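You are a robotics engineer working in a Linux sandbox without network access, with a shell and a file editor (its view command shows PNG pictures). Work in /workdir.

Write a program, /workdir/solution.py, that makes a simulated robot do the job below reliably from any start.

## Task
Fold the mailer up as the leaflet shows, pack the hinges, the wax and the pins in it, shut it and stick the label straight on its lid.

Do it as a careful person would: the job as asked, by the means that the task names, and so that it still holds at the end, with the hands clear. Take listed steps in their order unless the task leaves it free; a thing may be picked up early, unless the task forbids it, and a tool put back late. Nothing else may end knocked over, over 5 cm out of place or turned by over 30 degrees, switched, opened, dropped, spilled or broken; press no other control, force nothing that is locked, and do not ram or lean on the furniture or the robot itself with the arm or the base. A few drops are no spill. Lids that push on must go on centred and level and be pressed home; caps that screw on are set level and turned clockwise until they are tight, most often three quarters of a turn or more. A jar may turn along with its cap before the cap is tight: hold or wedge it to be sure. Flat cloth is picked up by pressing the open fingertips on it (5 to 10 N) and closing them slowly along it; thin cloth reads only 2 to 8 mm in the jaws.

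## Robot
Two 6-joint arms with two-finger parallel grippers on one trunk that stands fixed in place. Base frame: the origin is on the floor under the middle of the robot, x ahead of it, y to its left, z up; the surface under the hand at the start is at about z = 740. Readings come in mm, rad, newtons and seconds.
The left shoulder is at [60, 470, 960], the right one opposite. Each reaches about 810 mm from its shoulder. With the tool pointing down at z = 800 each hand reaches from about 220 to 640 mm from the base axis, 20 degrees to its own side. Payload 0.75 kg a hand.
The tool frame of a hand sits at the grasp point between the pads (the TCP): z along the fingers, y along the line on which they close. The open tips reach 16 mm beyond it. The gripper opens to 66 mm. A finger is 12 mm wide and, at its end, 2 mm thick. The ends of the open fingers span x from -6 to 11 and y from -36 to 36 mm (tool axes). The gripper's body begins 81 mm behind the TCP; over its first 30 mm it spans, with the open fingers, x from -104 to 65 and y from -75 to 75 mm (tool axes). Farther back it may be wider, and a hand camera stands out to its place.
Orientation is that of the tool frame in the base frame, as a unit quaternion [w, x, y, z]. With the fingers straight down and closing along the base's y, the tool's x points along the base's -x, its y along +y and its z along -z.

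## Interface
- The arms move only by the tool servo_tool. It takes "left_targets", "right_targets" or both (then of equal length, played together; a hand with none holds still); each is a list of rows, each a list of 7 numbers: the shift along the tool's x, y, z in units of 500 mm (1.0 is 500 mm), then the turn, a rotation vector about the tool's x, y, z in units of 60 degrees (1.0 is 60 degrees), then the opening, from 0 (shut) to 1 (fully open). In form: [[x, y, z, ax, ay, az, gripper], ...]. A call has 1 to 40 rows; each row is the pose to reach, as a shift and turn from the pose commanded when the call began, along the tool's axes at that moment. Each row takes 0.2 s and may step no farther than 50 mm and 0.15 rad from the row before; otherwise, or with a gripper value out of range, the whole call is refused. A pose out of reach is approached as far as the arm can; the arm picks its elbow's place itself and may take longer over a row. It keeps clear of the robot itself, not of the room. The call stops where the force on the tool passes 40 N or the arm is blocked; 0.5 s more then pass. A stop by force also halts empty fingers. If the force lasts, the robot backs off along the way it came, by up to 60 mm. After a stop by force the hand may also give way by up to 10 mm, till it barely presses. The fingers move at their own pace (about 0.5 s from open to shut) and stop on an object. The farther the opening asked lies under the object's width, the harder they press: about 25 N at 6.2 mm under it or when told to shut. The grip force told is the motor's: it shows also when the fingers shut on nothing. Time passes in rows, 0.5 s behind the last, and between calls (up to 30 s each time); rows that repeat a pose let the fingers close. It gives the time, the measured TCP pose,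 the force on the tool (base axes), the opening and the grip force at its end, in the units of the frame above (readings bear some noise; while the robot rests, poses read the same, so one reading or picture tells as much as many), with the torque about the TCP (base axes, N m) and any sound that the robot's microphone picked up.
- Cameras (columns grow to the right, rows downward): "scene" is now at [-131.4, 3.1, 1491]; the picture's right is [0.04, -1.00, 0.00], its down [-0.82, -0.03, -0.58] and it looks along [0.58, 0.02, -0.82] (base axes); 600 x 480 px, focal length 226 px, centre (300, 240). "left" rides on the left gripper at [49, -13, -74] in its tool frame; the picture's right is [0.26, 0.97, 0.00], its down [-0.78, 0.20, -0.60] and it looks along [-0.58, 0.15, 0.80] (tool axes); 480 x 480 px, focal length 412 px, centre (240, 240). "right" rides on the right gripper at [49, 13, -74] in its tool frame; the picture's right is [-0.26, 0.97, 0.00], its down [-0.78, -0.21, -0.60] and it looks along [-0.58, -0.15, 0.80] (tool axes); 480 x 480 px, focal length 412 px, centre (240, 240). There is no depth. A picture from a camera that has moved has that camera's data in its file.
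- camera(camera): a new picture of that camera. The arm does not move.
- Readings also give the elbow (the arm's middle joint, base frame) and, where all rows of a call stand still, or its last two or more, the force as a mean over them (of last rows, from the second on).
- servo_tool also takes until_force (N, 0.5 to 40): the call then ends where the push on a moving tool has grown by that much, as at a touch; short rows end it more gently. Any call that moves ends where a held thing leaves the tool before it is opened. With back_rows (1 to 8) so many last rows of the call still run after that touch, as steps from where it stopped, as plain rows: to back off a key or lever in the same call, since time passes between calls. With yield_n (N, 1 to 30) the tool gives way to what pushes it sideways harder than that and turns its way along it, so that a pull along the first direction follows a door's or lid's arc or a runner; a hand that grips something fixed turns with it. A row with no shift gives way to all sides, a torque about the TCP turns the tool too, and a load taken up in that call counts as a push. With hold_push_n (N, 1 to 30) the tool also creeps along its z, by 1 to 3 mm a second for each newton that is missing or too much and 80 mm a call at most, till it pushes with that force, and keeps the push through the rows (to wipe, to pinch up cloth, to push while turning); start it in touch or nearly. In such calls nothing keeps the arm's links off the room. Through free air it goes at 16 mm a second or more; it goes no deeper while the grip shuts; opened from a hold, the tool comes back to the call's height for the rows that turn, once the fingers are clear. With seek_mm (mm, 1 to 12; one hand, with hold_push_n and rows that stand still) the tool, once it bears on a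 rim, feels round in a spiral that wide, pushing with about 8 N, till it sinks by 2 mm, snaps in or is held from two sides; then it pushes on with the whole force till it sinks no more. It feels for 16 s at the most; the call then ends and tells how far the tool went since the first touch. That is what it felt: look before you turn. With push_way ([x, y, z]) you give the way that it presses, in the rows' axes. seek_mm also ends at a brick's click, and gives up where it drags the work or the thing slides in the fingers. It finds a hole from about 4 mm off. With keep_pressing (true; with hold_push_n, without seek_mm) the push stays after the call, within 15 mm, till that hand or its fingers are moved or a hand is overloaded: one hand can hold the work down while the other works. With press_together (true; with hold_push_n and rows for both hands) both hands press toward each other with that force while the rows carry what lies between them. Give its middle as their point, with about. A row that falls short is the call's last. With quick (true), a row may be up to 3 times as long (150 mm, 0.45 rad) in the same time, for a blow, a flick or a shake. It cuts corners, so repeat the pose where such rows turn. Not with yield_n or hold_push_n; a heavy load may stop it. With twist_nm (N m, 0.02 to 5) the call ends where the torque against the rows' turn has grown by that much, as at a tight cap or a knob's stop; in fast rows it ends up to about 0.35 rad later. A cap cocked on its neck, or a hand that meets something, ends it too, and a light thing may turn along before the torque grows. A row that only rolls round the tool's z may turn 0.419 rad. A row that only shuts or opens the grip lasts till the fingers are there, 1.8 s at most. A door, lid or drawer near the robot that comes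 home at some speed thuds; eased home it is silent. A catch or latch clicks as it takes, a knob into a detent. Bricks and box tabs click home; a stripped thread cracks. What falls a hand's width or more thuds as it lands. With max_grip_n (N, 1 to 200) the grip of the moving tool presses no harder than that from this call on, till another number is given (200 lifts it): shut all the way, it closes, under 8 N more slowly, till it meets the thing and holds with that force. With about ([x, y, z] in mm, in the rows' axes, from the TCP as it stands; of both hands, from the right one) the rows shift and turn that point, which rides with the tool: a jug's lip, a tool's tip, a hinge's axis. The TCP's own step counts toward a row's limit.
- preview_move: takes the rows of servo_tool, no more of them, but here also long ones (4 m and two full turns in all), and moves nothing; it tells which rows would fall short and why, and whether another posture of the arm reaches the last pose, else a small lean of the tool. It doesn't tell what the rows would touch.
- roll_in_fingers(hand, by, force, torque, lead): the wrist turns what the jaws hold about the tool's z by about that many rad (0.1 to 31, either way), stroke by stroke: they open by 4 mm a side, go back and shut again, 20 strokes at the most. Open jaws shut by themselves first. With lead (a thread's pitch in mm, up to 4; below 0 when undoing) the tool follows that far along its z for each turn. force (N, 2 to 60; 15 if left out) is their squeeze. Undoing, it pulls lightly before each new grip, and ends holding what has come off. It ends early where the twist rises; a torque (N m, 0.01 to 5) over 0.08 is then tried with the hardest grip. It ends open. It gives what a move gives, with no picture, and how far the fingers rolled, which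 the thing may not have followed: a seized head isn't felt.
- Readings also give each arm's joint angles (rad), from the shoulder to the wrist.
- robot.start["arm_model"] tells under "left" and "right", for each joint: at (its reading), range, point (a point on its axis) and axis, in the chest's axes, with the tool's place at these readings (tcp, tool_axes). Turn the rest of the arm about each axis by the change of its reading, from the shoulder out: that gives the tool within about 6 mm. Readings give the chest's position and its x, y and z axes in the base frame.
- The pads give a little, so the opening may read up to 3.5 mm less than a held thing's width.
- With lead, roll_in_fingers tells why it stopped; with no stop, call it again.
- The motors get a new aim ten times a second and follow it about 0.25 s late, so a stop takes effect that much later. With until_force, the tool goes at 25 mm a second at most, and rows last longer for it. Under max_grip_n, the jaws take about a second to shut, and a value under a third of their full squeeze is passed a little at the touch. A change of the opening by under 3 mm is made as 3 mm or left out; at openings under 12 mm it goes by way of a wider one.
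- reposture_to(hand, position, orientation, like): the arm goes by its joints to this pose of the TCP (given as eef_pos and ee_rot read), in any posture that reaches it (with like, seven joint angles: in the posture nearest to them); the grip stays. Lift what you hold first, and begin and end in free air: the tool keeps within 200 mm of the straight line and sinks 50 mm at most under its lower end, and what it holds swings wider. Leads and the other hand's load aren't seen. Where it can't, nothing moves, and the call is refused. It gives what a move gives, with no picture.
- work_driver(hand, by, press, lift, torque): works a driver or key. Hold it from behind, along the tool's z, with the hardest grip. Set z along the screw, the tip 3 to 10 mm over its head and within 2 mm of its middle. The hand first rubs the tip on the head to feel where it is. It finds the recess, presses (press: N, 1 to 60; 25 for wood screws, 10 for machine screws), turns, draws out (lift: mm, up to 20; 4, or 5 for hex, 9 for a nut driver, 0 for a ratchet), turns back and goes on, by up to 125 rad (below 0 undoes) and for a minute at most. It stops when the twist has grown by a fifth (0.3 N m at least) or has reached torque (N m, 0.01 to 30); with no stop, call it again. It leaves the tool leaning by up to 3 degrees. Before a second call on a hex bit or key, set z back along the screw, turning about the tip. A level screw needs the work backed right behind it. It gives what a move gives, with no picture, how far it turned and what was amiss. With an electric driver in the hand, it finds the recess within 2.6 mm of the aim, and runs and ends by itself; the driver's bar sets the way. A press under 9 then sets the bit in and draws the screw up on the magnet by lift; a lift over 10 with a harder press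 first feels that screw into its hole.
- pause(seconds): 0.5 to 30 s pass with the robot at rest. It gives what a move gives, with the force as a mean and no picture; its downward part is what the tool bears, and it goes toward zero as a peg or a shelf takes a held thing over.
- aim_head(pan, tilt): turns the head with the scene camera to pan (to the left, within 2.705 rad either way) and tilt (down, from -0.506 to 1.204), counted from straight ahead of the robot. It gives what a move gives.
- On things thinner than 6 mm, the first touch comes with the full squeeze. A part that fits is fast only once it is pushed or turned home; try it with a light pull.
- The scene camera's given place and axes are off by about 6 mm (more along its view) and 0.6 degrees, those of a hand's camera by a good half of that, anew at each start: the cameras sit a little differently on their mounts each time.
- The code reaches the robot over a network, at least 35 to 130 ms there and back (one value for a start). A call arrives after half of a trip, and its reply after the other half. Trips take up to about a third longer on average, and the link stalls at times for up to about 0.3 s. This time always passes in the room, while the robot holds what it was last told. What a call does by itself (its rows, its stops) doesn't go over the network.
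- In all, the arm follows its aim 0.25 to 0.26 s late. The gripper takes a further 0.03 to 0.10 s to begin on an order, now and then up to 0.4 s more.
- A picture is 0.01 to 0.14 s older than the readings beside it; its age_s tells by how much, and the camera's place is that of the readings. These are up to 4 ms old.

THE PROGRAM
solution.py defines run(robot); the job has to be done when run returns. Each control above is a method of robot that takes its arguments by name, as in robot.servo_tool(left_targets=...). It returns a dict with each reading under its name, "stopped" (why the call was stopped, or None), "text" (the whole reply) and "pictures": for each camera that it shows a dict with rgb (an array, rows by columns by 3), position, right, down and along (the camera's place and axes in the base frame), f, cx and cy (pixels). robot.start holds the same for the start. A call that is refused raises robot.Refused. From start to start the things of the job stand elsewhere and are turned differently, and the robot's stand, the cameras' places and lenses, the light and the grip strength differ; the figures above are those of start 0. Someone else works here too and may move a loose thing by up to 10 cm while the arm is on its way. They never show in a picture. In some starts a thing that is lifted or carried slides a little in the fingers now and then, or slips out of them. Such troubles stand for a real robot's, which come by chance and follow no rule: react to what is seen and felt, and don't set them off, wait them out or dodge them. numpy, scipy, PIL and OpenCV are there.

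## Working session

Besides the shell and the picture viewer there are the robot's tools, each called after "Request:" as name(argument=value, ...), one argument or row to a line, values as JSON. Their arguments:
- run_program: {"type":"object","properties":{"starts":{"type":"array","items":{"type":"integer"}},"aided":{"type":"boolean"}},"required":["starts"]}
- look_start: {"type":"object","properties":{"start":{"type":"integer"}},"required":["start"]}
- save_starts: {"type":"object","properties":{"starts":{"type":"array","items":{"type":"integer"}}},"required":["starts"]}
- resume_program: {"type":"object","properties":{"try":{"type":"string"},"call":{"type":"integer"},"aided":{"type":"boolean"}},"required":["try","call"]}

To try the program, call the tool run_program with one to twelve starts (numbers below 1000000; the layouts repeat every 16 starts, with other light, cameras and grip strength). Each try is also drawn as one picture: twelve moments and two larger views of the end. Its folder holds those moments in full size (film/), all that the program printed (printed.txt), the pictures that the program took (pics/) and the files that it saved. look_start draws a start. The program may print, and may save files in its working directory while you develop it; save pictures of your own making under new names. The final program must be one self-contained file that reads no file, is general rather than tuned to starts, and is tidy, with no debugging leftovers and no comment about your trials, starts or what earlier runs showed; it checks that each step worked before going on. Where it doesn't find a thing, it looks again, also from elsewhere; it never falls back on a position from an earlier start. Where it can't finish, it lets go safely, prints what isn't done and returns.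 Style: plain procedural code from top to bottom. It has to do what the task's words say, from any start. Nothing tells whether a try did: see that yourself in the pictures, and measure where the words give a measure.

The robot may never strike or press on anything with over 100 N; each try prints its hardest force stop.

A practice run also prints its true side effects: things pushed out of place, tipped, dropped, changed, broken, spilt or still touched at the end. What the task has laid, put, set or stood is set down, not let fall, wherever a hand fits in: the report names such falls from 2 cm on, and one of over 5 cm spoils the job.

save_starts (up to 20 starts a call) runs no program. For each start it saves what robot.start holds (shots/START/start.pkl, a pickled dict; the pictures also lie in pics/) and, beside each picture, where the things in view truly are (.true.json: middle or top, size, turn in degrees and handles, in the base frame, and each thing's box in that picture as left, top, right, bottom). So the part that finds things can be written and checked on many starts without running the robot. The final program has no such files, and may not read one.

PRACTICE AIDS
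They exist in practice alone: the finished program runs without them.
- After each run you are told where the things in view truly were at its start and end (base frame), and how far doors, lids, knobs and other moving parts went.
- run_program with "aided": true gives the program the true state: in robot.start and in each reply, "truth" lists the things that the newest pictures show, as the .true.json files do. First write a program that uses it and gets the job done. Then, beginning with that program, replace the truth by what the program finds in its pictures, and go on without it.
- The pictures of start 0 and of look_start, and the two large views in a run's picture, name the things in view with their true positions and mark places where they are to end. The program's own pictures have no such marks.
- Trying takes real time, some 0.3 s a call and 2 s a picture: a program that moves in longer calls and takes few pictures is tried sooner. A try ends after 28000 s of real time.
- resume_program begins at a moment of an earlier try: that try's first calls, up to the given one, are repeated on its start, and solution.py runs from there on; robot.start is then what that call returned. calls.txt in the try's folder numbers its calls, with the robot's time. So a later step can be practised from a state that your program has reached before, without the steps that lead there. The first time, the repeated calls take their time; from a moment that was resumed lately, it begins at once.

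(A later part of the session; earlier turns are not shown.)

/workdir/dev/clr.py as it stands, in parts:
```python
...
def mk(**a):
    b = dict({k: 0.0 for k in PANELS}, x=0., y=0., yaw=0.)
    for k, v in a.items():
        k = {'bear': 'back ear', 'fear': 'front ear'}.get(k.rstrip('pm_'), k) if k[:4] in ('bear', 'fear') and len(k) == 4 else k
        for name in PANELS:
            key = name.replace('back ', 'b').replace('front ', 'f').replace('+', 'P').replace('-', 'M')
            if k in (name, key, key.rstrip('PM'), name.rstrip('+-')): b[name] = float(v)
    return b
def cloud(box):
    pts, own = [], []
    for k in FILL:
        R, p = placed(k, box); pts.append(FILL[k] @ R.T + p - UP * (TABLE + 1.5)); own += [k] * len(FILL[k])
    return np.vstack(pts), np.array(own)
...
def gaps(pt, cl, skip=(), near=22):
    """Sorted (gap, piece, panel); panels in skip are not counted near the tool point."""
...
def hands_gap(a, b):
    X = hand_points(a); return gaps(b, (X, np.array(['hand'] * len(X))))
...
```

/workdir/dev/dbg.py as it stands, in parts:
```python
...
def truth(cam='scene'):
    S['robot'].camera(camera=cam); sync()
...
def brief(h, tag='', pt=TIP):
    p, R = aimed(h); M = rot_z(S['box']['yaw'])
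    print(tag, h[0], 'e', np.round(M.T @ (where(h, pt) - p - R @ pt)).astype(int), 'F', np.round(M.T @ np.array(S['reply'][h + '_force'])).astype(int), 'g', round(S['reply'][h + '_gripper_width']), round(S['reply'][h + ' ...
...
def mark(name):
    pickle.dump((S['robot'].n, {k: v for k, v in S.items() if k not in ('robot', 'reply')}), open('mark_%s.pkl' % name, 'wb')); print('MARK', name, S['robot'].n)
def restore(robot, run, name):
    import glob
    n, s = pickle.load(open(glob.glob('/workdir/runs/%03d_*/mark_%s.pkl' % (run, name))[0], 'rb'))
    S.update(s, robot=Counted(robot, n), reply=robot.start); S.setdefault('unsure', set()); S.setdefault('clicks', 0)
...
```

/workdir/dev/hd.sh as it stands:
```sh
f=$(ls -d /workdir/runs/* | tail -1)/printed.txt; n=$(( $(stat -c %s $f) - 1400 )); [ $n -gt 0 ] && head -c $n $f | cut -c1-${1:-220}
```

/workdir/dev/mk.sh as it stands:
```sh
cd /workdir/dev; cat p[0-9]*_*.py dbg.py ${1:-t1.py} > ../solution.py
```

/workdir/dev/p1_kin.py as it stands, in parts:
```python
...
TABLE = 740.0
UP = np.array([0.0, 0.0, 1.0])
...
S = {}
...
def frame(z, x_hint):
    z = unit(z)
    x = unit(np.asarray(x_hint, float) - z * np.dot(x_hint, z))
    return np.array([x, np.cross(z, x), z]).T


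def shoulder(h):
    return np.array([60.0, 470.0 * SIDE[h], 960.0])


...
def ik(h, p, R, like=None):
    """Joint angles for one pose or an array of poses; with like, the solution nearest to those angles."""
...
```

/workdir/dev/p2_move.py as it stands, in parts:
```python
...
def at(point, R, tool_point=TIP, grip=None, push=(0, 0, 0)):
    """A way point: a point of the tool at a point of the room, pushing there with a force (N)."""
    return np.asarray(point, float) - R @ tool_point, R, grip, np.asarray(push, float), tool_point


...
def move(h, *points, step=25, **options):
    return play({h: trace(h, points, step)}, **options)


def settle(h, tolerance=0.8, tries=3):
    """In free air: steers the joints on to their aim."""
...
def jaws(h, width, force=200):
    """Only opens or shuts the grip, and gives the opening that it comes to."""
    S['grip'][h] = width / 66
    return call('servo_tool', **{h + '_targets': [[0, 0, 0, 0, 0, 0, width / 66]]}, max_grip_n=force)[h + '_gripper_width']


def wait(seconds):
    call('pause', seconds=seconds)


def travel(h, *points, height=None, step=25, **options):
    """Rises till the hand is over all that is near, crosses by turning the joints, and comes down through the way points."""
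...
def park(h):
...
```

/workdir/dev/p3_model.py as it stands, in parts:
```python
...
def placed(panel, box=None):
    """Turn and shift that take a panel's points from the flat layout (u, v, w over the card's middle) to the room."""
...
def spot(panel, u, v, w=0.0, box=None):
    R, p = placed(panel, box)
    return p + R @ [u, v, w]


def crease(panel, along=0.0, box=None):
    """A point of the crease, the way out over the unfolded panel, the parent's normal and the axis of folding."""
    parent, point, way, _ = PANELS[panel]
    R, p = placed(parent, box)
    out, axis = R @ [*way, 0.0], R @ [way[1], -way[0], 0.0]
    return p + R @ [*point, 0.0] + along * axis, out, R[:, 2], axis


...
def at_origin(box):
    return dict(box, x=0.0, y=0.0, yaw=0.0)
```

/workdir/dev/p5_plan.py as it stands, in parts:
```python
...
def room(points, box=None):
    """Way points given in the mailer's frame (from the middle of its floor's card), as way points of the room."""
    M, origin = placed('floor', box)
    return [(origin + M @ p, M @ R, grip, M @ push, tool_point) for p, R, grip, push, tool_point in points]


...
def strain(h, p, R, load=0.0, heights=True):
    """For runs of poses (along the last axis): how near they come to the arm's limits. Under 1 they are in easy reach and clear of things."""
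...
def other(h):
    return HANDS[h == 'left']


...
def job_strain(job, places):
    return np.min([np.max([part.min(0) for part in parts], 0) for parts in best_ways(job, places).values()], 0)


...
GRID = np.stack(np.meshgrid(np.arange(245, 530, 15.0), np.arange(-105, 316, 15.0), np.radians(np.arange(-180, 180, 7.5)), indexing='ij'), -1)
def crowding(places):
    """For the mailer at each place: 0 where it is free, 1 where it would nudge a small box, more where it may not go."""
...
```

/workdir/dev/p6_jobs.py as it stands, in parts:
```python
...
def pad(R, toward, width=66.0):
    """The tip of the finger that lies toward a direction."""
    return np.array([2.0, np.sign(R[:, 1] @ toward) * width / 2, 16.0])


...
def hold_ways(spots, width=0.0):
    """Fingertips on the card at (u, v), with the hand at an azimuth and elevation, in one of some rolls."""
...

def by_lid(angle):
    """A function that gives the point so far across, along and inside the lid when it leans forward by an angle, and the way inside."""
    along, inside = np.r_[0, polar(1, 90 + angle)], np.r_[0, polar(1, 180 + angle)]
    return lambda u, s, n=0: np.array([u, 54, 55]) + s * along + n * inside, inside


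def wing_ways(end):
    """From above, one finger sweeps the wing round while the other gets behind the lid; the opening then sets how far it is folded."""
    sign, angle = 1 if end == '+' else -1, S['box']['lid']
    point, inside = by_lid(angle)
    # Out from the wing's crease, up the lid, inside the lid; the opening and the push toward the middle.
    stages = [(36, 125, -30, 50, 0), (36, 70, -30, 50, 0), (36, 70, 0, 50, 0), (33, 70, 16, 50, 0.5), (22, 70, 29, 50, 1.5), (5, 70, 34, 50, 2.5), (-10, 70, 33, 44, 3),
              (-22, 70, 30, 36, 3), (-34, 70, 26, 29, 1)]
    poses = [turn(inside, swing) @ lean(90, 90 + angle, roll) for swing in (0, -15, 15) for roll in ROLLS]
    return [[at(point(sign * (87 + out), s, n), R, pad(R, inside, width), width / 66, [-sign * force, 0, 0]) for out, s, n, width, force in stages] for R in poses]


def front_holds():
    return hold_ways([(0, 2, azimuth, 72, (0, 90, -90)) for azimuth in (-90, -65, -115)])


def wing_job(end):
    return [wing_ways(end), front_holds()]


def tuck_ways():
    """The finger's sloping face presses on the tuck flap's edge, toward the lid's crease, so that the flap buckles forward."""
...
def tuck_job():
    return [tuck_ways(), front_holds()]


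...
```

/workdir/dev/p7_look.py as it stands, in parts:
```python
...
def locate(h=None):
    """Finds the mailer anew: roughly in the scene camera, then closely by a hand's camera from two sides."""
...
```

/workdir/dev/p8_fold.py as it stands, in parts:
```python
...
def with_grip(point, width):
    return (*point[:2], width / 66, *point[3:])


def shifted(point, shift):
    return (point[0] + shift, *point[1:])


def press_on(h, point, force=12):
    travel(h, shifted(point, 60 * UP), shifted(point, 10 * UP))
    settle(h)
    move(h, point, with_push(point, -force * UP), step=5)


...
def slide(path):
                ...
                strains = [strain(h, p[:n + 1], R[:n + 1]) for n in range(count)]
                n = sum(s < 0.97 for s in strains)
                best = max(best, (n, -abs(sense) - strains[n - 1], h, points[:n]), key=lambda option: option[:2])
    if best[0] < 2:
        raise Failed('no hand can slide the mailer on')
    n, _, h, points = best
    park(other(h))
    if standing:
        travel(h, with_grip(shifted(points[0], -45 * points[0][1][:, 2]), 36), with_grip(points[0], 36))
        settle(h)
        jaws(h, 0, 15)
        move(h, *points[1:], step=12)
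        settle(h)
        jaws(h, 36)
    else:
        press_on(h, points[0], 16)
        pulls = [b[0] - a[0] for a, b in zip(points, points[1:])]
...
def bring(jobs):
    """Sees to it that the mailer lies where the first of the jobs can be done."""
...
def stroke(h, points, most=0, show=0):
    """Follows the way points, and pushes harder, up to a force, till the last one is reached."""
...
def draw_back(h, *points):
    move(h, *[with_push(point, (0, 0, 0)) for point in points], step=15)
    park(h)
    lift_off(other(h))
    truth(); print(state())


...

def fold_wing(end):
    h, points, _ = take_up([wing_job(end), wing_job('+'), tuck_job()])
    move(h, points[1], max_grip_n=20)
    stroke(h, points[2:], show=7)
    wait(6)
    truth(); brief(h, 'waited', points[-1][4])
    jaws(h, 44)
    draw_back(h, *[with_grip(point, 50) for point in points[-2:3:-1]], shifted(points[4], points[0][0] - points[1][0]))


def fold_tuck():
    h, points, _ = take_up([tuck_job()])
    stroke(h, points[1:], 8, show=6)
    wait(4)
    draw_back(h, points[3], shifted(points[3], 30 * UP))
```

View /workdir/runs/067_start7/film.png

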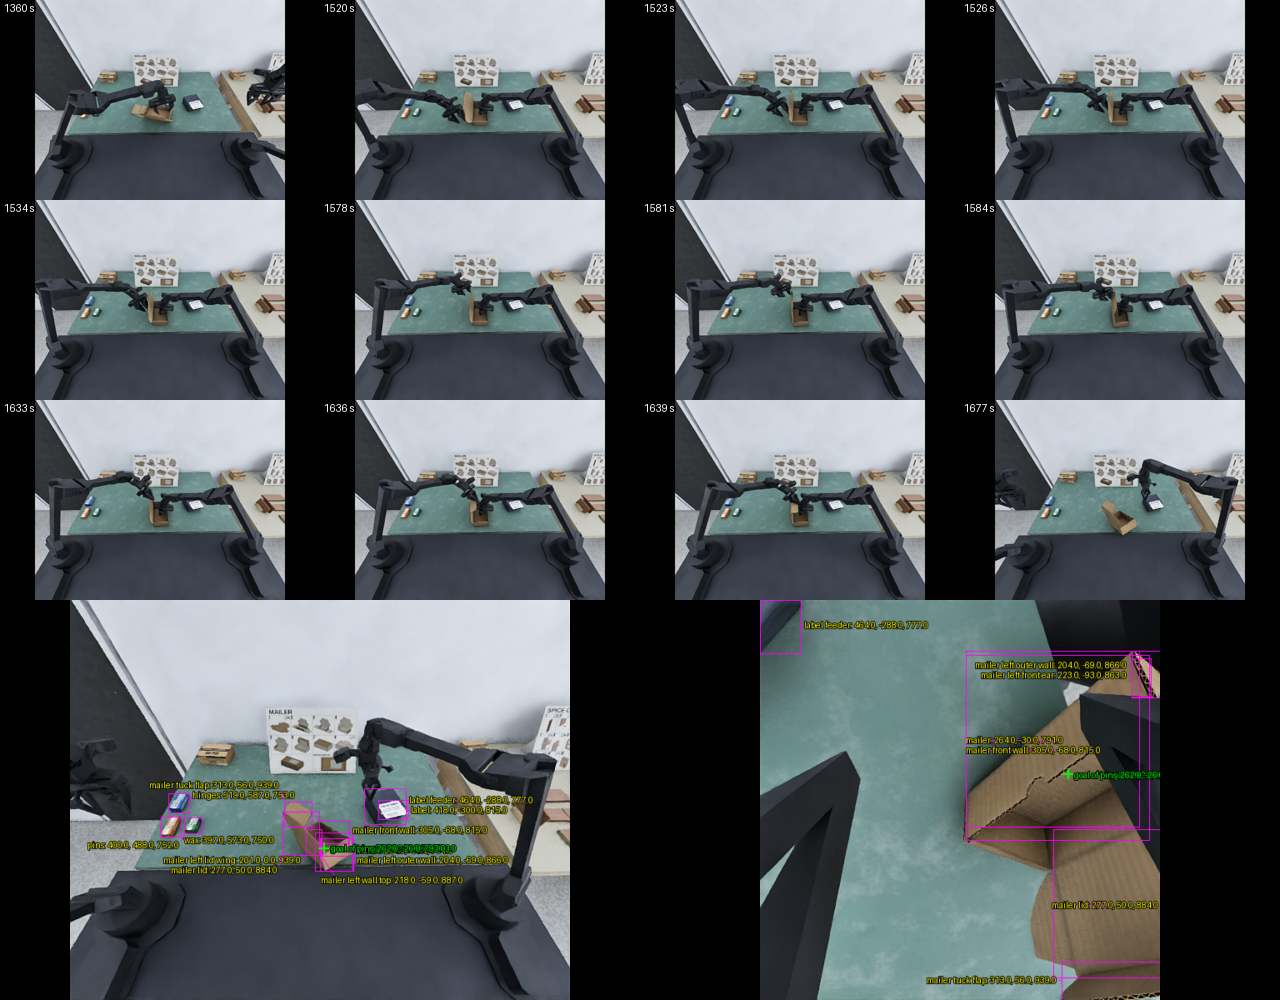

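```bash
cd /workdir; cat > dev/crop.py <<'E'
import sys
from PIL import Image, ImageDraw
import os
# crop.py out cols scale x0 y0 x1 y1 files
out=sys.argv[1]; cols=int(sys.argv[2]); sc=float(sys.argv[3]); b=tuple(map(int,sys.argv[4:8])); fs=sys.argv[8:]
ims=[Image.open(f).convert('RGB').crop(b) for f in fs]
ims=[im.resize((int(im.width*sc),int(im.height*sc)),Image.LANCZOS) for im in ims]
w,h=ims[0].size
W=Image.new('RGB',(w*cols,h*((len(ims)+cols-1)//cols)))
for i,im in enumerate(ims):
    d=ImageDraw.Draw(im); d.rectangle((0,0,70,12),fill=(0,0,0)); d.text((2,1),os.path.basename(fs[i])[:-4],fill=(255,255,0))
    W.paste(im,((i%cols)*w,(i//cols)*h))
W.save(out)
E
P=runs/067_start7/pics; python dev/crop.py m.png 4 2.6 210 190 330 310 $P/{702,706,708,712,736,740,744,748}_scene.png
```

```text
(no output)
```

View /workdir/m.png

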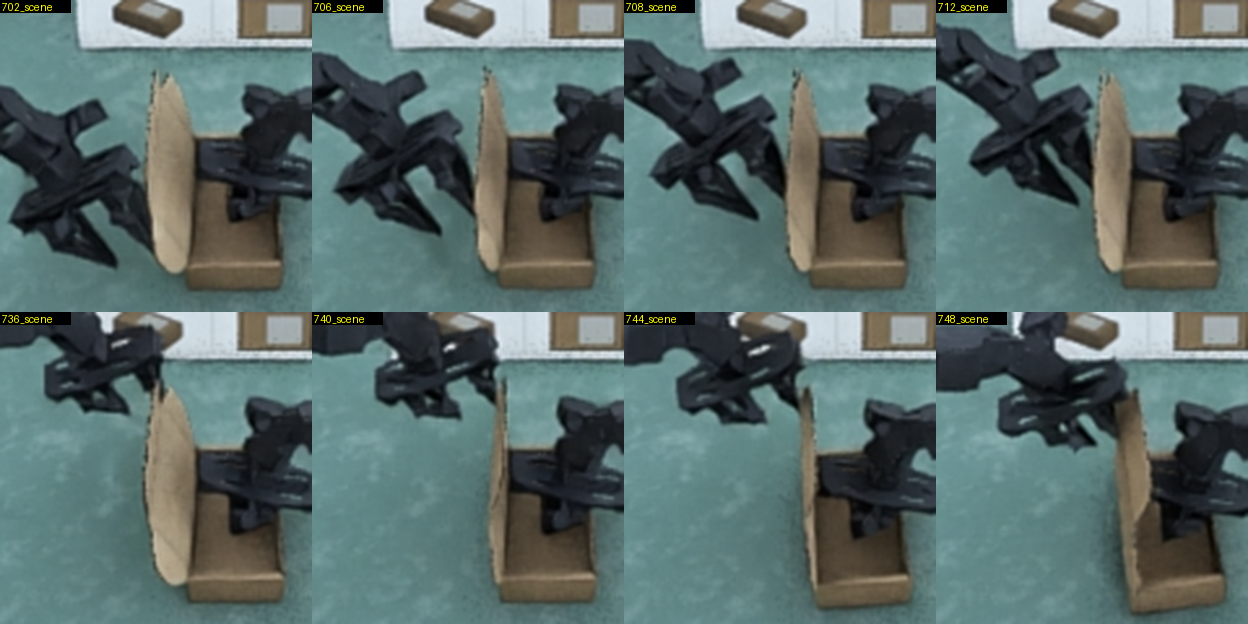

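```bash
cd /workdir; python - <<'E'
s=open('dev/p6_jobs.py').read()
a=s.index("def by_lid"); b=s.index("def front_holds")
s=s[:a]+'''def wing_ways(end):
    """The jaws take a wing by its upper corner and turn it about its crease, leaning more and more away from the lid."""
    sign, box, ways = 1 if end == '+' else -1, at_origin(S['box']), []
    for first_pitch in (5, 25):
        for finger in (1, -1):
            way = []
            for t in np.linspace(0, 1, 9):
                bent = dict(box, lid=box['lid'] + t * (-42 - box['lid']), **{'wing' + end: box['wing' + end] + t * (152 - box['wing' + end])})
                M, pitch = placed('wing' + end, bent)[0], np.radians(first_pitch + t * (40 - first_pitch))
                z = -M @ [sign * np.sin(pitch), np.cos(pitch), 0]
                way.append(at(spot('wing' + end, sign * 118, 177, box=bent) - UP * (TABLE + 1.5), frame(z, np.cross(finger * M[:, 2], z)), grip=0))
            ways.append(way)
    return ways


'''+s[b:]
open('dev/p6_jobs.py','w').write(s)
s=open('dev/p8_fold.py').read()
a=s.index("def fold_wing"); b=s.index("def fold_tuck")
s=s[:a]+'''def fold_wing(end):
    h, way, holder = bring([wing_job(end), wing_job('+'), tuck_job()])
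    points = room(way)
    park(h)
    press_on(other(h), room(holder)[0])
    travel(h, with_grip(backed(points[0], 55), 48), with_grip(points[0], 48))
    settle(h)
    jaws(h, 0, 20)
    stroke(h, points[1:], show=4)
    wait(6)
    move(h, *points[-2:4:-1], step=12)
    jaws(h, 24)
    draw_back(h, with_grip(backed(points[5], 55), 24))


'''+s[b:]
s=s.replace('''def press_on(''','''def backed(point, distance):
    return shifted(point, -distance * point[1][:, 2])


def press_on(''')
s=s.replace("shifted(points[0], -45 * points[0][1][:, 2])","backed(points[0], 45)")
open('dev/p8_fold.py','w').write(s)
E
cat > dev/c5.py <<'E'
exec(open('/workdir/dev/clr.py').read())
n, s = pickle.load(open('/workdir/runs/066_start7/mark_rolled.pkl', 'rb')); S.update(s)
base = dict(front=89, back=89, lid=-36, tuck=20, fear=90, bear=90, outer=90, top=90, inner=90)
hold = front_holds()
for w in wing_ways('+'):
    out = []
    for t, p in zip(np.linspace(0, 1, 9), w):
        cl = cloud(mk(**dict(base, lid=-36 - 6 * t, wingP=152 * t, wingM=90)))
        out.append([x for x in gaps((p[0], p[1], 3 / 66, *p[3:]), cl) if x[2] != 'wing+'][0])
    print(out, min(hands_gap(p, q[0])[0] for p in w for q in hold))
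places = GRID.reshape(-1, 3); free = crowding(places) < 1; allok = free.copy()
for name, job in (('w-', wing_job('-')), ('w+', wing_job('+')), ('tuck', tuck_job())):
    st = job_strain(job, places); ok = (st < 0.8) & free; allok &= ok
    print(name, ok.sum(), st.min().round(2), [(int(y), int((ok & (abs(np.degrees(places[:, 2]) - y) < 1)).sum())) for y in np.unique(np.round(np.degrees(places[ok, 2])))][::2])
ok = allok; print(ok.sum(), [(int(y), int((ok & (abs(np.degrees(places[:, 2]) - y) < 1)).sum())) for y in np.unique(np.round(np.degrees(places[ok, 2])))], np.unique(places[ok, 0])[[0, -1]], np.unique(places[ok, 1])[[0, -1]])
E
sh dev/mk.sh; python dev/c5.py
```

```text
[(14, 'f+1', 'tuck'), (16, 'f+1', 'tuck'), (18, 'f+1', 'tuck'), (19, 'f+1', 'tuck'), (20, 'f+1', 'tuck'), (18, 'f+1', 'tuck'), (8, 'rail', 'tuck'), (-8, 'rail', 'tuck'), (-14, 'rail', 'tuck')] (24, 'd405', 'hand')
[(11, 'cam', 'tuck'), (15, 'cam', 'tuck'), (17, 'cam', 'tuck'), (19, 'cam', 'tuck'), (20, 'cam', 'tuck'), (19, 'cam', 'tuck'), (8, 'rail', 'tuck'), (-8, 'rail', 'tuck'), (-14, 'rail', 'tuck')] (20, 'motor', 'hand')
[(23, 'f+1', 'lid'), (23, 'f+1', 'lid'), (23, 'f+1', 'lid'), (23, 'f+1', 'lid'), (22, 'f+1', 'lid'), (22, 'f+1', 'lid'), (10, 'rail', 'tuck'), (-8, 'rail', 'tuck'), (-14, 'rail', 'tuck')] (24, 'd405', 'hand')
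[(22, 'f+1', 'lid'), (22, 'f+1', 'lid'), (21, 'f+1', 'lid'), (21, 'f+1', 'lid'), (21, 'f+1', 'lid'), (21, 'f+1', 'lid'), (10, 'rail', 'tuck'), (-8, 'rail', 'tuck'), (-14, 'rail', 'tuck')] (3, 'motor', 'hand')
w- 617 0.0 [(-180, 9), (-38, 7), (-22, 21), (-7, 2), (15, 31), (30, 36), (45, 36), (60, 10), (120, 12), (135, 43), (150, 57), (165, 49)]
w+ 641 0.0 [(-172, 10), (-158, 23), (-142, 7), (0, 7), (15, 49), (30, 54), (45, 41), (60, 8), (90, 2), (120, 10), (135, 36), (150, 43), (165, 34)]
tuck 3831 0.0 [(-180, 162), (-165, 162), (-150, 128), (-135, 65), (-120, 24), (-105, 2), (-68, 7), (-53, 35), (-38, 84), (-22, 110), (-7, 114), (7, 96), (22, 77), (38, 64), (53, 50), (68, 43), (82, 79), (98, 109), (112, 80), (128, 101), (142, 117), (158, 128), (172, 154)]
373 [(15, 16), (22, 17), (30, 31), (38, 51), (45, 36), (53, 23), (60, 5), (90, 1), (120, 8), (128, 23), (135, 36), (142, 51), (150, 38), (158, 20), (165, 17)] [350. 485.] [-105.  120.]
```

```bash
cd /workdir; python - <<'E'
s=open('dev/p6_jobs.py').read()
a=s.index("def wing_ways"); b=s.index("def wing_job")
s=s[:a]+'''def wing_ways(end):
    """The jaws take a wing by its upper corner and turn it about its crease. Then they pinch it on toward the lid."""
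    sign, wing, box, ways = 1 if end == '+' else -1, 'wing' + end, at_origin(S['box']), []
    leaning = dict(box, lid=-38)
    M = placed('lid', leaning)[0]
    # The front fingertip out from the crease, up the blank and inside the lid; the opening.
    pinch = [(40, 234, 34, 54), (36, 178, 34, 54), (14, 178, 34, 50), (-2, 178, 35, 44), (-14, 178, 33, 38), (-26, 178, 29, 32), (-37, 178, 24.5, 26)]
    for first_pitch in (0, 20):
        for finger in (1, -1):
            way = []
            for t in np.linspace(0, 1, 7):
                bent = dict(box, lid=box['lid'] + t * (-38 - box['lid']), **{wing: box[wing] + t * (122 - box[wing])})
                W, pitch = placed(wing, bent)[0], np.radians(first_pitch + t * (24 - first_pitch))
                z = -W @ [sign * np.sin(pitch), np.cos(pitch), 0]
                way.append(at(spot(wing, sign * 120, 178, box=bent) - UP * (TABLE + 1.5), frame(z, np.cross(finger * W[:, 2], z)), grip=0))
            R = frame(-M[:, 1], np.cross(finger * M[:, 2], -M[:, 1]))
            ways.append(way + [at(spot('lid', sign * (87 + out), v, n, leaning) - UP * (TABLE + 1.5), R, pad(R, M[:, 2], width), width / 66) for out, v, n, width in pinch])
    return ways


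def front_holds():
    return hold_ways([(0, 4, -90, elevation, (0, 180)) for elevation in (72, 60)], 66)


'''+s[b:]
open('dev/p6_jobs.py','w').write(s)
s=open('dev/p8_fold.py').read()
a=s.index("def fold_wing"); b=s.index("def fold_tuck")
s=s[:a]+'''def fold_wing(end):
    h, way, holder = bring([wing_job(end), wing_job('+'), tuck_job()])
    points = room(way)
    park(h)
    press_on(other(h), room(holder)[0])
    travel(h, with_grip(backed(points[0], 55), 48), with_grip(points[0], 48))
    settle(h)
    jaws(h, 0, 20)
    stroke(h, points[1:7], show=2)
    wait(4)
    move(h, points[5], points[4], step=12)
    jaws(h, 24)
    move(h, with_grip(backed(points[4], 55), 24), with_grip(points[7], 24), points[7], points[8], step=15)
    settle(h)
    truth(); brief(h, 'ready', points[8][4])
    stroke(h, points[9:], show=5)
    wait(6)
    truth(); brief(h, 'waited', points[-1][4])
    draw_back(h, *points[12:6:-1])


'''+s[b:]
open('dev/p8_fold.py','w').write(s)
E
cat > dev/c5.py <<'E'
exec(open('/workdir/dev/clr.py').read())
n, s = pickle.load(open('/workdir/runs/066_start7/mark_rolled.pkl', 'rb')); S.update(s)
base = dict(front=89, back=89, lid=-36, tuck=20, fear=90, bear=90, outer=90, top=90, inner=90)
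hold = front_holds()
cl = cloud(mk(**dict(base, wing=90, tuck=65)))
print([[x for x in gaps(w[0], cl) if x[2] not in ('floor', 'table')][0] for w in hold])
for w in wing_ways('+'):
    out = []
    for t, p in zip(np.r_[np.linspace(0, 1, 7), [1] * 7], w):
        cl = cloud(mk(**dict(base, lid=-36 - 2 * t, wingP=122 * t, wingM=90)))
        out.append([x for x in gaps((p[0], p[1], max(p[2], 3 / 66), *p[3:]), cl) if x[2] != 'wing+'][0])
    print(out[5:], [min(hands_gap(p, q[0])[0] for p in w)[0] for q in hold])
for w in tuck_ways()[:2]:
    print([min(hands_gap(p, q[0])[0] for p in w) for q in hold])
places = GRID.reshape(-1, 3); free = crowding(places) < 1; allok = free.copy()
for name, job in (('w-', wing_job('-')), ('w+', wing_job('+')), ('tuck', tuck_job())):
    st = job_strain(job, places); ok = (st < 0.8) & free; allok &= ok
    print(name, ok.sum(), st.min().round(2), [(int(y), int((ok & (abs(np.degrees(places[:, 2]) - y) < 1)).sum())) for y in np.unique(np.round(np.degrees(places[ok, 2])))][::2])
ok = allok; print(ok.sum(), [(int(y), int((ok & (abs(np.degrees(places[:, 2]) - y) < 1)).sum())) for y in np.unique(np.round(np.degrees(places[ok, 2])))], np.unique(places[ok, 0])[[0, -1]], np.unique(places[ok, 1])[[0, -1]])
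E
sh dev/mk.sh; python dev/c5.py
```

```text
[(17, 'f+1', 'front'), (17, 'f+1', 'front'), (3, 'f+1', 'front'), (3, 'f+1', 'front')]
[(8, 'f+1', 'tuck'), (1, 'f+1', 'tuck'), (34, 'f+1', 'tuck'), (22, 'f-1', 'lid'), (11, 'rail', 'tuck'), (7, 'f-1', 'lid'), (3, 'f-1', 'lid'), (1, 'f-1', 'lid'), (0, 'f-1', 'lid')] [38, 8, 50, 20]
[(8, 'f-1', 'tuck'), (1, 'f-1', 'tuck'), (39, 'f-1', 'tuck'), (6, 'cam', 'tuck'), (6, 'cam', 'tuck'), (6, 'cam', 'tuck'), (3, 'f+1', 'lid'), (1, 'f+1', 'lid'), (0, 'f+1', 'lid')] [38, 7, 50, 20]
[(11, 'f+1', 'tuck'), (1, 'f+1', 'tuck'), (34, 'f+1', 'tuck'), (22, 'f-1', 'lid'), (11, 'rail', 'tuck'), (7, 'f-1', 'lid'), (3, 'f-1', 'lid'), (1, 'f-1', 'lid'), (0, 'f-1', 'lid')] [38, 8, 50, 20]
[(12, 'f-1', 'tuck'), (1, 'f-1', 'tuck'), (39, 'f-1', 'tuck'), (6, 'cam', 'tuck'), (6, 'cam', 'tuck'), (6, 'cam', 'tuck'), (3, 'f+1', 'lid'), (1, 'f+1', 'lid'), (0, 'f+1', 'lid')] [38, 7, 50, 20]
[(15, 'cam', 'hand'), (-21, 'd405', 'hand'), (40, 'cam', 'hand'), (2, 'd405', 'hand')]
[(15, 'cam', 'hand'), (-21, 'd405', 'hand'), (40, 'cam', 'hand'), (2, 'd405', 'hand')]
w- 483 0.08 [(-180, 48), (-165, 15), (-82, 1), (-68, 10), (-53, 35), (-38, 8), (15, 2), (45, 25), (60, 7), (120, 6), (142, 7), (158, 52), (172, 50)]
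w+ 473 0.11 [(-180, 3), (-135, 30), (-120, 27), (-105, 4), (-22, 5), (-7, 31), (7, 50), (22, 41), (38, 2), (112, 3), (128, 14), (142, 15), (158, 3), (172, 8)]
tuck 3738 0.0 [(-180, 172), (-165, 189), (-150, 151), (-135, 82), (-120, 30), (-105, 2), (-68, 8), (-53, 47), (-38, 108), (-22, 141), (-7, 132), (7, 100), (22, 61), (38, 42), (53, 28), (68, 28), (82, 55), (98, 81), (112, 61), (128, 73), (142, 93), (158, 112), (172, 158)]
8 [(38, 1), (142, 2), (150, 5)] [395. 470.] [-90. 135.]
```

```bash
cd /workdir; cat > dev/why.py <<'E'
def why(h, way, place):
    pts = room(way, dict(S['box'], x=place[0], y=place[1], yaw=np.radians(place[2])))
    p, R = np.array([x[0] for x in pts]), np.array([x[1] for x in pts])
    q = ik(h, p, R) - S['cal'][h][:6]; wrist = p - 200 * R[..., 2] - shoulder(h)
    over = np.array([(np.hypot(wrist[..., 0], wrist[..., 1]) - 500) / (80 + 0.25 * np.minimum(wrist[..., 2] + 15, 0)), (np.linalg.norm(wrist, axis=-1) - 530) / 60,
            (q[..., 2] - 2.3) / 0.5, (np.abs(q[..., 3]) - 1.5) / 1.2, (q[..., 4] - 1.6) / 0.45, (0.8 - q[..., 4]) / 0.55, (np.abs(q[..., 5]) - 2.2) / 0.65])
    names = ['radius', 'dist', 'elbow', 'q4', 'q5hi', 'q5lo', 'q6']
    return '%.2f ' % strain(h, p, R) + ' '.join('%s@%d=%.2f' % (n, o.argmax(), o.max()) for n, o in zip(names, over) if o.max() > 0.6) + ' q6 %d..%d' % tuple(np.degrees([q[:, 5].min(), q[:, 5].max()]))
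E
cat > dev/c6.py <<'E'
exec(open('/workdir/dev/clr.py').read()); exec(open('/workdir/dev/why.py').read())
n, s = pickle.load(open('/workdir/runs/066_start7/mark_rolled.pkl', 'rb')); S.update(s)
for place in ((380, 0, 0), (400, 30, 20), (400, 30, -20)):
  for e in '-+':
    print(place, e, [why('left', w, place) for w in wing_ways(e)])
  print([why('right', w, place) for w in front_holds()])
E
python dev/c6.py
```

```text
(380, 0, 0) - ['9.00 q5lo@1=0.79 q6@0=1.40 q6 -175..178', '9.00 q5lo@2=0.78 q6@6=0.76 q6 -6..154', '9.00 q4@0=0.67 q5lo@0=1.30 q6@11=1.37 q6 -175..177', '9.00 q4@0=0.71 q5lo@0=1.32 q6@6=0.76 q6 -151..154']
(380, 0, 0) + ['9.00 q6@13=1.41 q6 -178..170', '0.45  q6 -75..7', '9.00 radius@1=1.00 dist@2=0.93 q6@1=1.45 q6 -178..179', '1.05 radius@1=1.05 dist@2=1.00 q6 -75..13']
['0.26  q6 130..130', '0.30  q6 -48..-48', '0.39  q6 108..108', '0.37  q6 -70..-70']
(400, 30, 20) - ['1.26 q5lo@8=1.26 q6@13=1.09 q6 -166..-5', '1.28 q5lo@8=1.24 q6@6=1.28 q6 13..173', '9.00 q5lo@8=1.26 q6@13=1.09 q6 -166..-5', '9.00 q5lo@8=1.24 q6@6=1.28 q6 13..173']
(400, 30, 20) + ['9.00 q5lo@13=0.63 q6@1=1.31 q6 -172..174', '0.62 q5lo@13=0.62 q6 -49..10', '9.00 q5lo@13=0.63 q6@1=1.45 q6 -172..180', '0.62 q5lo@13=0.62 q6 -49..10']
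['0.90 radius@0=0.90 dist@0=0.70 q6 112..112', '0.93 radius@0=0.93 dist@0=0.74 q6 -67..-67', '0.68 radius@0=0.68 q6 97..97', '0.69 radius@0=0.69 q6 -81..-81']
(400, 30, -20) - ['9.00 q6@1=1.46 q6 -151..180', '9.00  q6 -23..130', '9.00 q5lo@1=0.73 q6@1=1.41 q6 -178..162', '9.00 q5lo@1=0.72 q6 -45..130']
(400, 30, -20) + ['9.00 radius@2=1.40 dist@2=1.46 q6@9=1.43 q6 -176..179', '9.00 radius@2=1.44 dist@2=1.52 q6 -105..10', '9.00 radius@0=2.08 dist@1=2.34 q5hi@1=0.71 q6@9=1.43 q6 -175..179', '9.00 radius@0=2.13 dist@1=2.40 q5hi@1=0.71 q6 -105..10']
['0.89 q6@0=0.89 q6 159..159', '0.64 radius@0=0.64 q6 -20..-20', '0.59  q6 146..146', '0.57  q6 -32..-32']
```

```bash
cd /workdir; python - <<'E'
s=open('dev/p6_jobs.py').read()
s=s.replace("hold_ways([(0, 4, -90, elevation, (0, 180)) for elevation in (72, 60)], 66)","hold_ways([(0, 6, azimuth, 66, [0]) for azimuth in (-90, -70, -110)] + [(0, 6, -90, 60, [180])], 66)")
open('dev/p6_jobs.py','w').write(s)
E
cat > dev/t1.py <<'E'
def run(robot):
    restore(robot, 67, 'wings'); S['only'] = ['lid', 'tuck', 'wing-', 'wing+']
    for end in '+-':
        fold_wing(end); locate()
        mark('wing' + end)
    fold_tuck(); locate()
    mark('pack')
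E
sed -i "s/bring(\[wing_job(end), wing_job('+'), tuck_job()\])/bring([wing_job(end), tuck_job()])/" dev/p8_fold.py
sh dev/mk.sh; python dev/c5.py | cut -c1-250 | sed -n '1p;6,10p'
```

```text
[(12, 'f+1', 'front'), (-2, 'f-1', 'front'), (-2, 'f+1', 'front'), (5, 'f+1', 'front')]
[(26, 'cam', 'hand'), (22, 'cam', 'hand'), (22, 'cam', 'hand'), (1, 'd405', 'hand')]
[(26, 'cam', 'hand'), (22, 'cam', 'hand'), (22, 'cam', 'hand'), (1, 'd405', 'hand')]
w- 552 0.15 [(-180, 47), (-165, 14), (-82, 1), (-68, 11), (-53, 33), (-38, 7), (15, 3), (45, 30), (60, 16), (75, 1), (128, 9), (142, 10), (158, 66), (172, 51)]
w+ 542 0.17 [(-180, 3), (-135, 29), (-120, 26), (-105, 4), (-22, 4), (-7, 29), (7, 52), (22, 55), (38, 3), (105, 1), (120, 16), (135, 36), (150, 11), (165, 6)]
tuck 4101 0.0 [(-180, 176), (-165, 185), (-150, 154), (-135, 75), (-120, 29), (-105, 2), (-68, 9), (-53, 44), (-38, 106), (-22, 136), (-7, 130), (7, 107), (22, 83), (38, 66), (53, 49), (68, 41), (82, 63), (98, 91), (112, 77), (128, 99), (142, 119), (
```

Request:
resume_program(
  try="067_start7",
  call=619,
  aided=true,
)

```text
start 7: the program ran to its end; ended at 1808 s after 144 calls; force stops 0; side effects: parcel flap is still touched; picture: runs/068_start7/film.png
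truly, at the start (base frame, mm): mailer middle [365.0, 29.0, 741.0], turned -107.0 degrees; hinges middle [320.0, 397.0, 753.0], turned -41.0 degrees; mailer inside top [369.0, 28.0, 743.0], turned -107.0 degrees; wax middle [482.0, 465.0, 750.0], turned -83.0 degrees; pins middle [619.0, 186.0, 752.0], turned 80.0 degrees; label middle [417.0, -301.0, 815.0], turned -75.0 degrees; mailer left inner wall middle [420.0, 207.0, 741.0], turned to 0.0 degrees (shut 90.0, open 0.0); mailer left wall top middle [411.0, 179.0, 741.0], turned to 0.0 degrees (shut 90.0, open 0.0); mailer left front ear middle [324.0, 166.0, 741.0], turned to -0.0 degrees (shut 90.0, open 0.0); mailer left outer wall middle [402.0, 149.0, 741.0], turned to -0.0 degrees (shut 90.0, open 0.0); mailer right front ear middle [253.0, -61.0, 741.0], turned to -0.0 degrees (shut 90.0, open 0.0); mailer right outer wall middle [327.0, -92.0, 741.0], turned to -0.0 degrees (shut 90.0, open 0.0); mailer front wall middle [287.0, 53.0, 741.0], turned to 0.0 degrees (shut 90.0, open 0.0); mailer right wall top middle [318.0, -121.0, 741.0], turned to 0.0 degrees (shut 90.0, open 0.0); mailer left back ear middle [477.0, 118.0, 741.0], turned to 0.0 degrees (shut 90.0, open 0.0); mailer right inner wall middle [309.0, -150.0, 741.0], turned to 0.0 degrees (shut 90.0, open 0.0)
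truly, at the end (base frame, mm): mailer middle [364.0, 1.0, 749.0], turned -46.0 degrees; hinges middle [519.0, 587.0, 753.0], turned 0.0 degrees; mailer inside top [367.0, 4.0, 750.0], turned -46.0 degrees; wax middle [397.0, 573.0, 750.0], turned -1.0 degrees; pins middle [400.0, 488.0, 752.0], turned 180.0 degrees; label middle [418.0, -300.0, 815.0], turned -75.0 degrees; mailer left lid wing middle [363.0, 129.0, 846.0], turned to 71.4 degrees (shut 90.0, open 0.0); mailer tuck flap middle [448.0, 81.0, 876.0], turned to 114.3 degrees (shut 90.0, open 0.0); mailer lid middle [437.0, 70.0, 832.0], turned to -38.7 degrees (shut 90.0, open 0.0); mailer left wall top middle [305.0, 75.0, 804.0], turned to 90.6 degrees (shut 90.0, open 0.0); mailer left inner wall middle [304.0, 70.0, 777.0], turned to 88.6 degrees (shut 90.0, open 0.0); mailer back wall middle [406.0, 40.0, 769.0], turned to 90.2 degrees (shut 90.0, open 0.0); mailer left outer wall middle [299.0, 75.0, 777.0], turned to 89.5 degrees (shut 90.0, open 0.0); mailer right lid wing middle [492.0, -7.0, 846.0], turned to 71.2 degrees (shut 90.0, open 0.0); mailer front wall middle [328.0, -34.0, 784.0], turned to 89.2 degrees (shut 90.0, open 0.0); mailer right wall top middle [436.0, -63.0, 804.0], turned to 89.7 degrees (shut 90.0, open 0.0)
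truly, parts that move: mailer left inner wall turns from 90 (shut) to 0 (open) degrees: 0 at the start, 0 to 88.6 on the way, 88.6 at the end; mailer left wall top turns from 90 (shut) to 0 (open) degrees: 0 at the start, 0 to 90.8 on the way, 90.6 at the end; mailer left front ear turns from 90 (shut) to 0 (open) degrees: -0 at the start, -0 to 89.5 on the way, 89.5 at the end; mailer left outer wall turns from 90 (shut) to 0 (open) degrees: -0 at the start, -0 to 89.5 on the way, 89.5 at the end; mailer right front ear turns from 90 (shut) to 0 (open) degrees: -0 at the start, -0 to 89.5 on the way, 89.5 at the end; mailer right outer wall turns from 90 (shut) to 0 (open) degrees: -0 at the start, -0 to 89.5 on the way, 89.5 at the end; mailer front wall turns from 90 (shut) to 0 (open) degrees: 0 at the start, 0 to 89.7 on the way, 89.2 at the end; mailer right wall top turns from 90 (shut) to 0 (open) degrees: 0 at the start, 0 to 89.7 on the way, 89.7 at the end
81 -20 0 t0) lid:-39 tuck:20 wing+:126
3 l e [ 3  4 -2] F [ 7 -4 -1] g 32 1 (381 -20 0 t0) lid:-40 tuck:20 wing+:143
4 l e [ 1  1 -1] F [ 7 -4  0] g 26 1 (381 -20 0 t0) lid:-42 tuck:20 wing+:150
end 0.0 N l e [ 1  1 -1] F [ 7 -4  0] g 26 1 (381 -20 0 t0) lid:-42 tuck:20 wing+:150
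waited l e [ 0  1 -1] F [ 5 -4  0] g 26 0 (381 -20 0 t0) lid:-42 tuck:20 wing+:150
(380 -23 0 t0) lid:-38 tuck?20 wing+:71
seen [1.1 4.7 0.5] 85 0.64 0.77
seen [1.  4.1 0.2] 124 0.62 0.66
MARK wing+ 664
route 6 [380.  15. -45.]
slid 6/6 r e [0 0 1] F [-2 -3  0] g 36 0 (378 12 -45 t0) lid?-38 tuck?20 wing+?71
seen [ 1.7  3.7 -0.6] 171 0.84 0.64
seen [ 1.6  3.7 -0.4] 191 0.87 0.58
0 l e [ 1 -4  4] F [-8 -1  8] g 2 20 (376 10 -46 t0) lid:-35 tuck:20 wing-:102 wing+?71
1 l e [0 0 3] F [-9  1  6] g 2 20 (376 10 -46 t0) lid:-38 tuck:14 wing-:123 wing+?71
end 0.0 N l e [0 0 3] F [-9  1  6] g 2 20 (376 10 -46 t0) lid:-38 tuck:14 wing-:123 wing+?71
ready l e [0 1 0] F [0 0 0] g 54 0 (376 10 -46 t0) lid:-38 tuck:19 wing-:71 wing+?71
0 l e [-1 -1  0] F [-6 -2  0] g 50 1 (376 10 -46 t0) lid:-38 tuck:19 wing-:81 wing+?71
1 l e [-1 -1 -1] F [-8 -2  0] g 44 0 (376 10 -46 t0) lid:-36 tuck:19 wing-:110 wing+?71
2 l e [-2  0 -1] F [-7 -2  0] g 38 0 (376 10 -46 t0) lid:-36 tuck:19 wing-:128 wing+?71
3 l e [-3 -1 -2] F [-9 -3  1] g 32 0 (376 10 -46 t0) lid:-39 tuck:19 wing-:141 wing+?71
4 l e [-2 -2 -1] F [-8 -3  2] g 26 0 (376 10 -46 t0) lid:-40 tuck:19 wing-:150 wing+?71
end 0.0 N l e [-2 -2 -1] F [-8 -3  2] g 26 0 (376 10 -46 t0) lid:-40 tuck:19 wing-:150 wing+?71
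waited l e [-1 -1  0] F [-6 -2  1] g 26 0 (376 10 -46 t0) lid:-40 tuck:19 wing-:150 wing+?71
(370 5 -46 t0) lid:-38 tuck?19 wing-:71 wing+:71
seen [2.1 2.4 0.1] 176 0.76 0.42
seen [1.6 2.5 0.2] 130 0.62 0.61
MARK wing- 727
0 l e [-4 -5 -5] F [3 3 6] g 0 25 (367 3 -46 t0) lid:-43 tuck:29 wing-?71 wing+?71
1 l e [-4  2 -5] F [7 6 2] g 0 26 (367 3 -46 t0) lid:-41 tuck:34 wing-?71 wing+?71
2 l e [-4  6 -2] F [4 6 5] g 0 26 (367 3 -46 t0) lid:-41 tuck:47 wing-?71 wing+?71
3 l e [-4  5  0] F [5 3 4] g 0 25 (367 3 -46 t0) lid:-42 tuck:67 wing-?71 wing+?71
4 l e [-4  1 -8] F [4 2 6] g 0 26 (367 3 -46 t0) lid:-45 tuck:99 wing-?71 wing+?71
5 l e [ -5   1 -11] F [4 2 4] g 0 25 (367 2 -46 t0) lid:-46 tuck:123 wing-?71 wing+:71
end 4.0 N l e [ -5   1 -11] F [4 2 4] g 0 25 (367 2 -46 t0) lid:-46 tuck:123 wing-?71 wing+:71
(364 0 -46 t0) lid:-38 tuck:71 wing-:71 wing+:71
seen [0.4 1.2 0. ] 256 0.91 1.21
seen [ 7.3 -0.4 -0.4] 87 0.63 5.95
MARK pack 763
```

```bash
cd /workdir; sh dev/hd.sh 150 | head -14; for r in 043 048 056; do echo == $r; grep -h '^(' runs/${r}_start7/printed.txt | cut -c1-200 | tail -4; done; grep -h "end .* N" runs/04[3-8]_start7/printed.txt | cut -c1-220 | tail -8
```

```text
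0 l e [-1 -4  3] F [ 6 -7  2] g 2 19 (381 -21 0 t0) lid:-36 tuck:20 wing+:102
1 l e [-2 -3  2] F [ 6 -7  1] g 2 20 (381 -21 0 t0) lid:-37 tuck:20 wing+:123
end 0.0 N l e [-2 -3  2] F [ 6 -7  1] g 2 20 (381 -21 0 t0) lid:-37 tuck:20 wing+:123
ready l e [ 0  0 -1] F [-7  3  1] g 54 0 (381 -20 0 t0) lid?-37 tuck?20 wing+:70
0 l e [ 0  4 -3] F [ 8 -4 -3] g 50 0 (381 -20 0 t0) lid?-37 tuck?20 wing+:82
1 l e [ 2  6 -4] F [ 9 -5 -3] g 44 0 (381 -20 0 t0) lid:-38 tuck:20 wing+:111
2 l e [ 5  6 -3] F [ 9 -4 -2] g 38 0 (381 -20 0 t0) lid:-39 tuck:20 wing+:126
3 l e [ 3  4 -2] F [ 7 -4 -1] g 32 1 (381 -20 0 t0) lid:-40 tuck:20 wing+:143
4 l e [ 1  1 -1] F [ 7 -4  0] g 26 1 (381 -20 0 t0) lid:-42 tuck:20 wing+:150
end 0.0 N l e [ 1  1 -1] F [ 7 -4  0] g 26 1 (381 -20 0 t0) lid:-42 tuck:20 wing+:150
waited l e [ 0  1 -1] F [ 5 -4  0] g 26 0 (381 -20 0 t0) lid:-42 tuck:20 wing+:150
(380 -23 0 t0) lid:-38 tuck?20 wing+:71
seen [1.1 4.7 0.5] 85 0.64 0.77
seen [1.  4.1 0.2] 124 0.62 0.66
== 043
(369 -70 -15 t0) front:18 back:38 lid:144 tuck:-69 inner-:16 wing-:-16 inner+:20 wing+:-16
== 048
(370 -64 -12 t0) front:85 back:85 lid:-34 tuck:20 fear-:-7 bear-:-24 inner-:16 fear+:-7 bear+:-24 inner+:20
(347 56 -106 t0) front:84 back:76 lid:-36 tuck:20 fear-:-7 bear-:88 inner-:16 fear+:-7 bear+:-24 inner+:20
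(346 53 -106 t0) front:77 back:76 lid:-36 tuck:20 fear-:91 bear-:88 inner-:16 fear+:-7 bear+:-24 inner+:20
(347 57 -107 t0) front:79 back:77 lid:-36 tuck:20 fear-:90 bear-:88 outer-:51 top-:14 inner-:71 fear+:-7 bear+:-24 inner+:20
== 056
(346 53 -106 t0) front:85 back:86 lid:-36 tuck:20 fear-:82 bear-:83 inner-:16 fear+?-7 bear+?-24 inner+?20
end 10.0 N short -1.0 l e [-6 -5 -2] F [-3  7 15] g 0 24 (367 -66 -14 t0) front:18 back:152 lid:-45 tuck:21 bear-:-49 inner-:16 bear+:-49 inner+:20
end 5.0 N short 0.4 r e [-5  3 -1] F [-4 -9 10] g 0 26 (369 -65 -13 t0) front:147 back:76 lid:-20 tuck:21 fear-:-29 bear-:-24 inner-:16 fear+:-29 bear+:-24 inner+:20
end 1.0 N l e [ 1  0 -4] F [-7  6  1] g 0 24 (367 -66 -14 t0) front:18 back:96 lid:10 tuck:29 inner-:16 inner+:20
end 10.8 N l e [-6 -3  0] F [-10  15  22] g 0 24 (368 -67 -14 t0) front:18 back:147 lid:-38 tuck:20 bear-:-28 inner-:16 bear+:-28 inner+:20
end 5.0 N r e [-6  3  1] F [ -5 -10  13] g 0 25 (370 -64 -12 t0) front:142 back:85 lid:-34 tuck:20 fear-:-12 bear-:-24 inner-:16 fear+:-12 bear+:-24 inner+:20
end 1.7 N l e [1 3 3] F [-2 -5  3] g 0 26 (348 56 -106 t0) front:84 back:76 lid:-36 tuck:20 fear-:-7 bear-:147 inner-:16 fear+:-7 bear+:-24 inner+:20
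end 1.7 N l e [ 3 -3  1] F [-3 -4  2] g 0 25 (347 56 -106 t0) front:77 back:76 lid:-36 tuck:20 fear-:153 bear-:88 inner-:16 fear+:-7 bear+:-24 inner+:20
end 0.0 N l e [ 5  5 15] F [-3 -6 25] g 18 23 (347 52 -106 t0) front:79 back:77 lid:-36 tuck:20 fear-:90 bear-:90 outer-:90 top-:31 inner-:125 fear+:-7 bear+:-24 inner+:20
```

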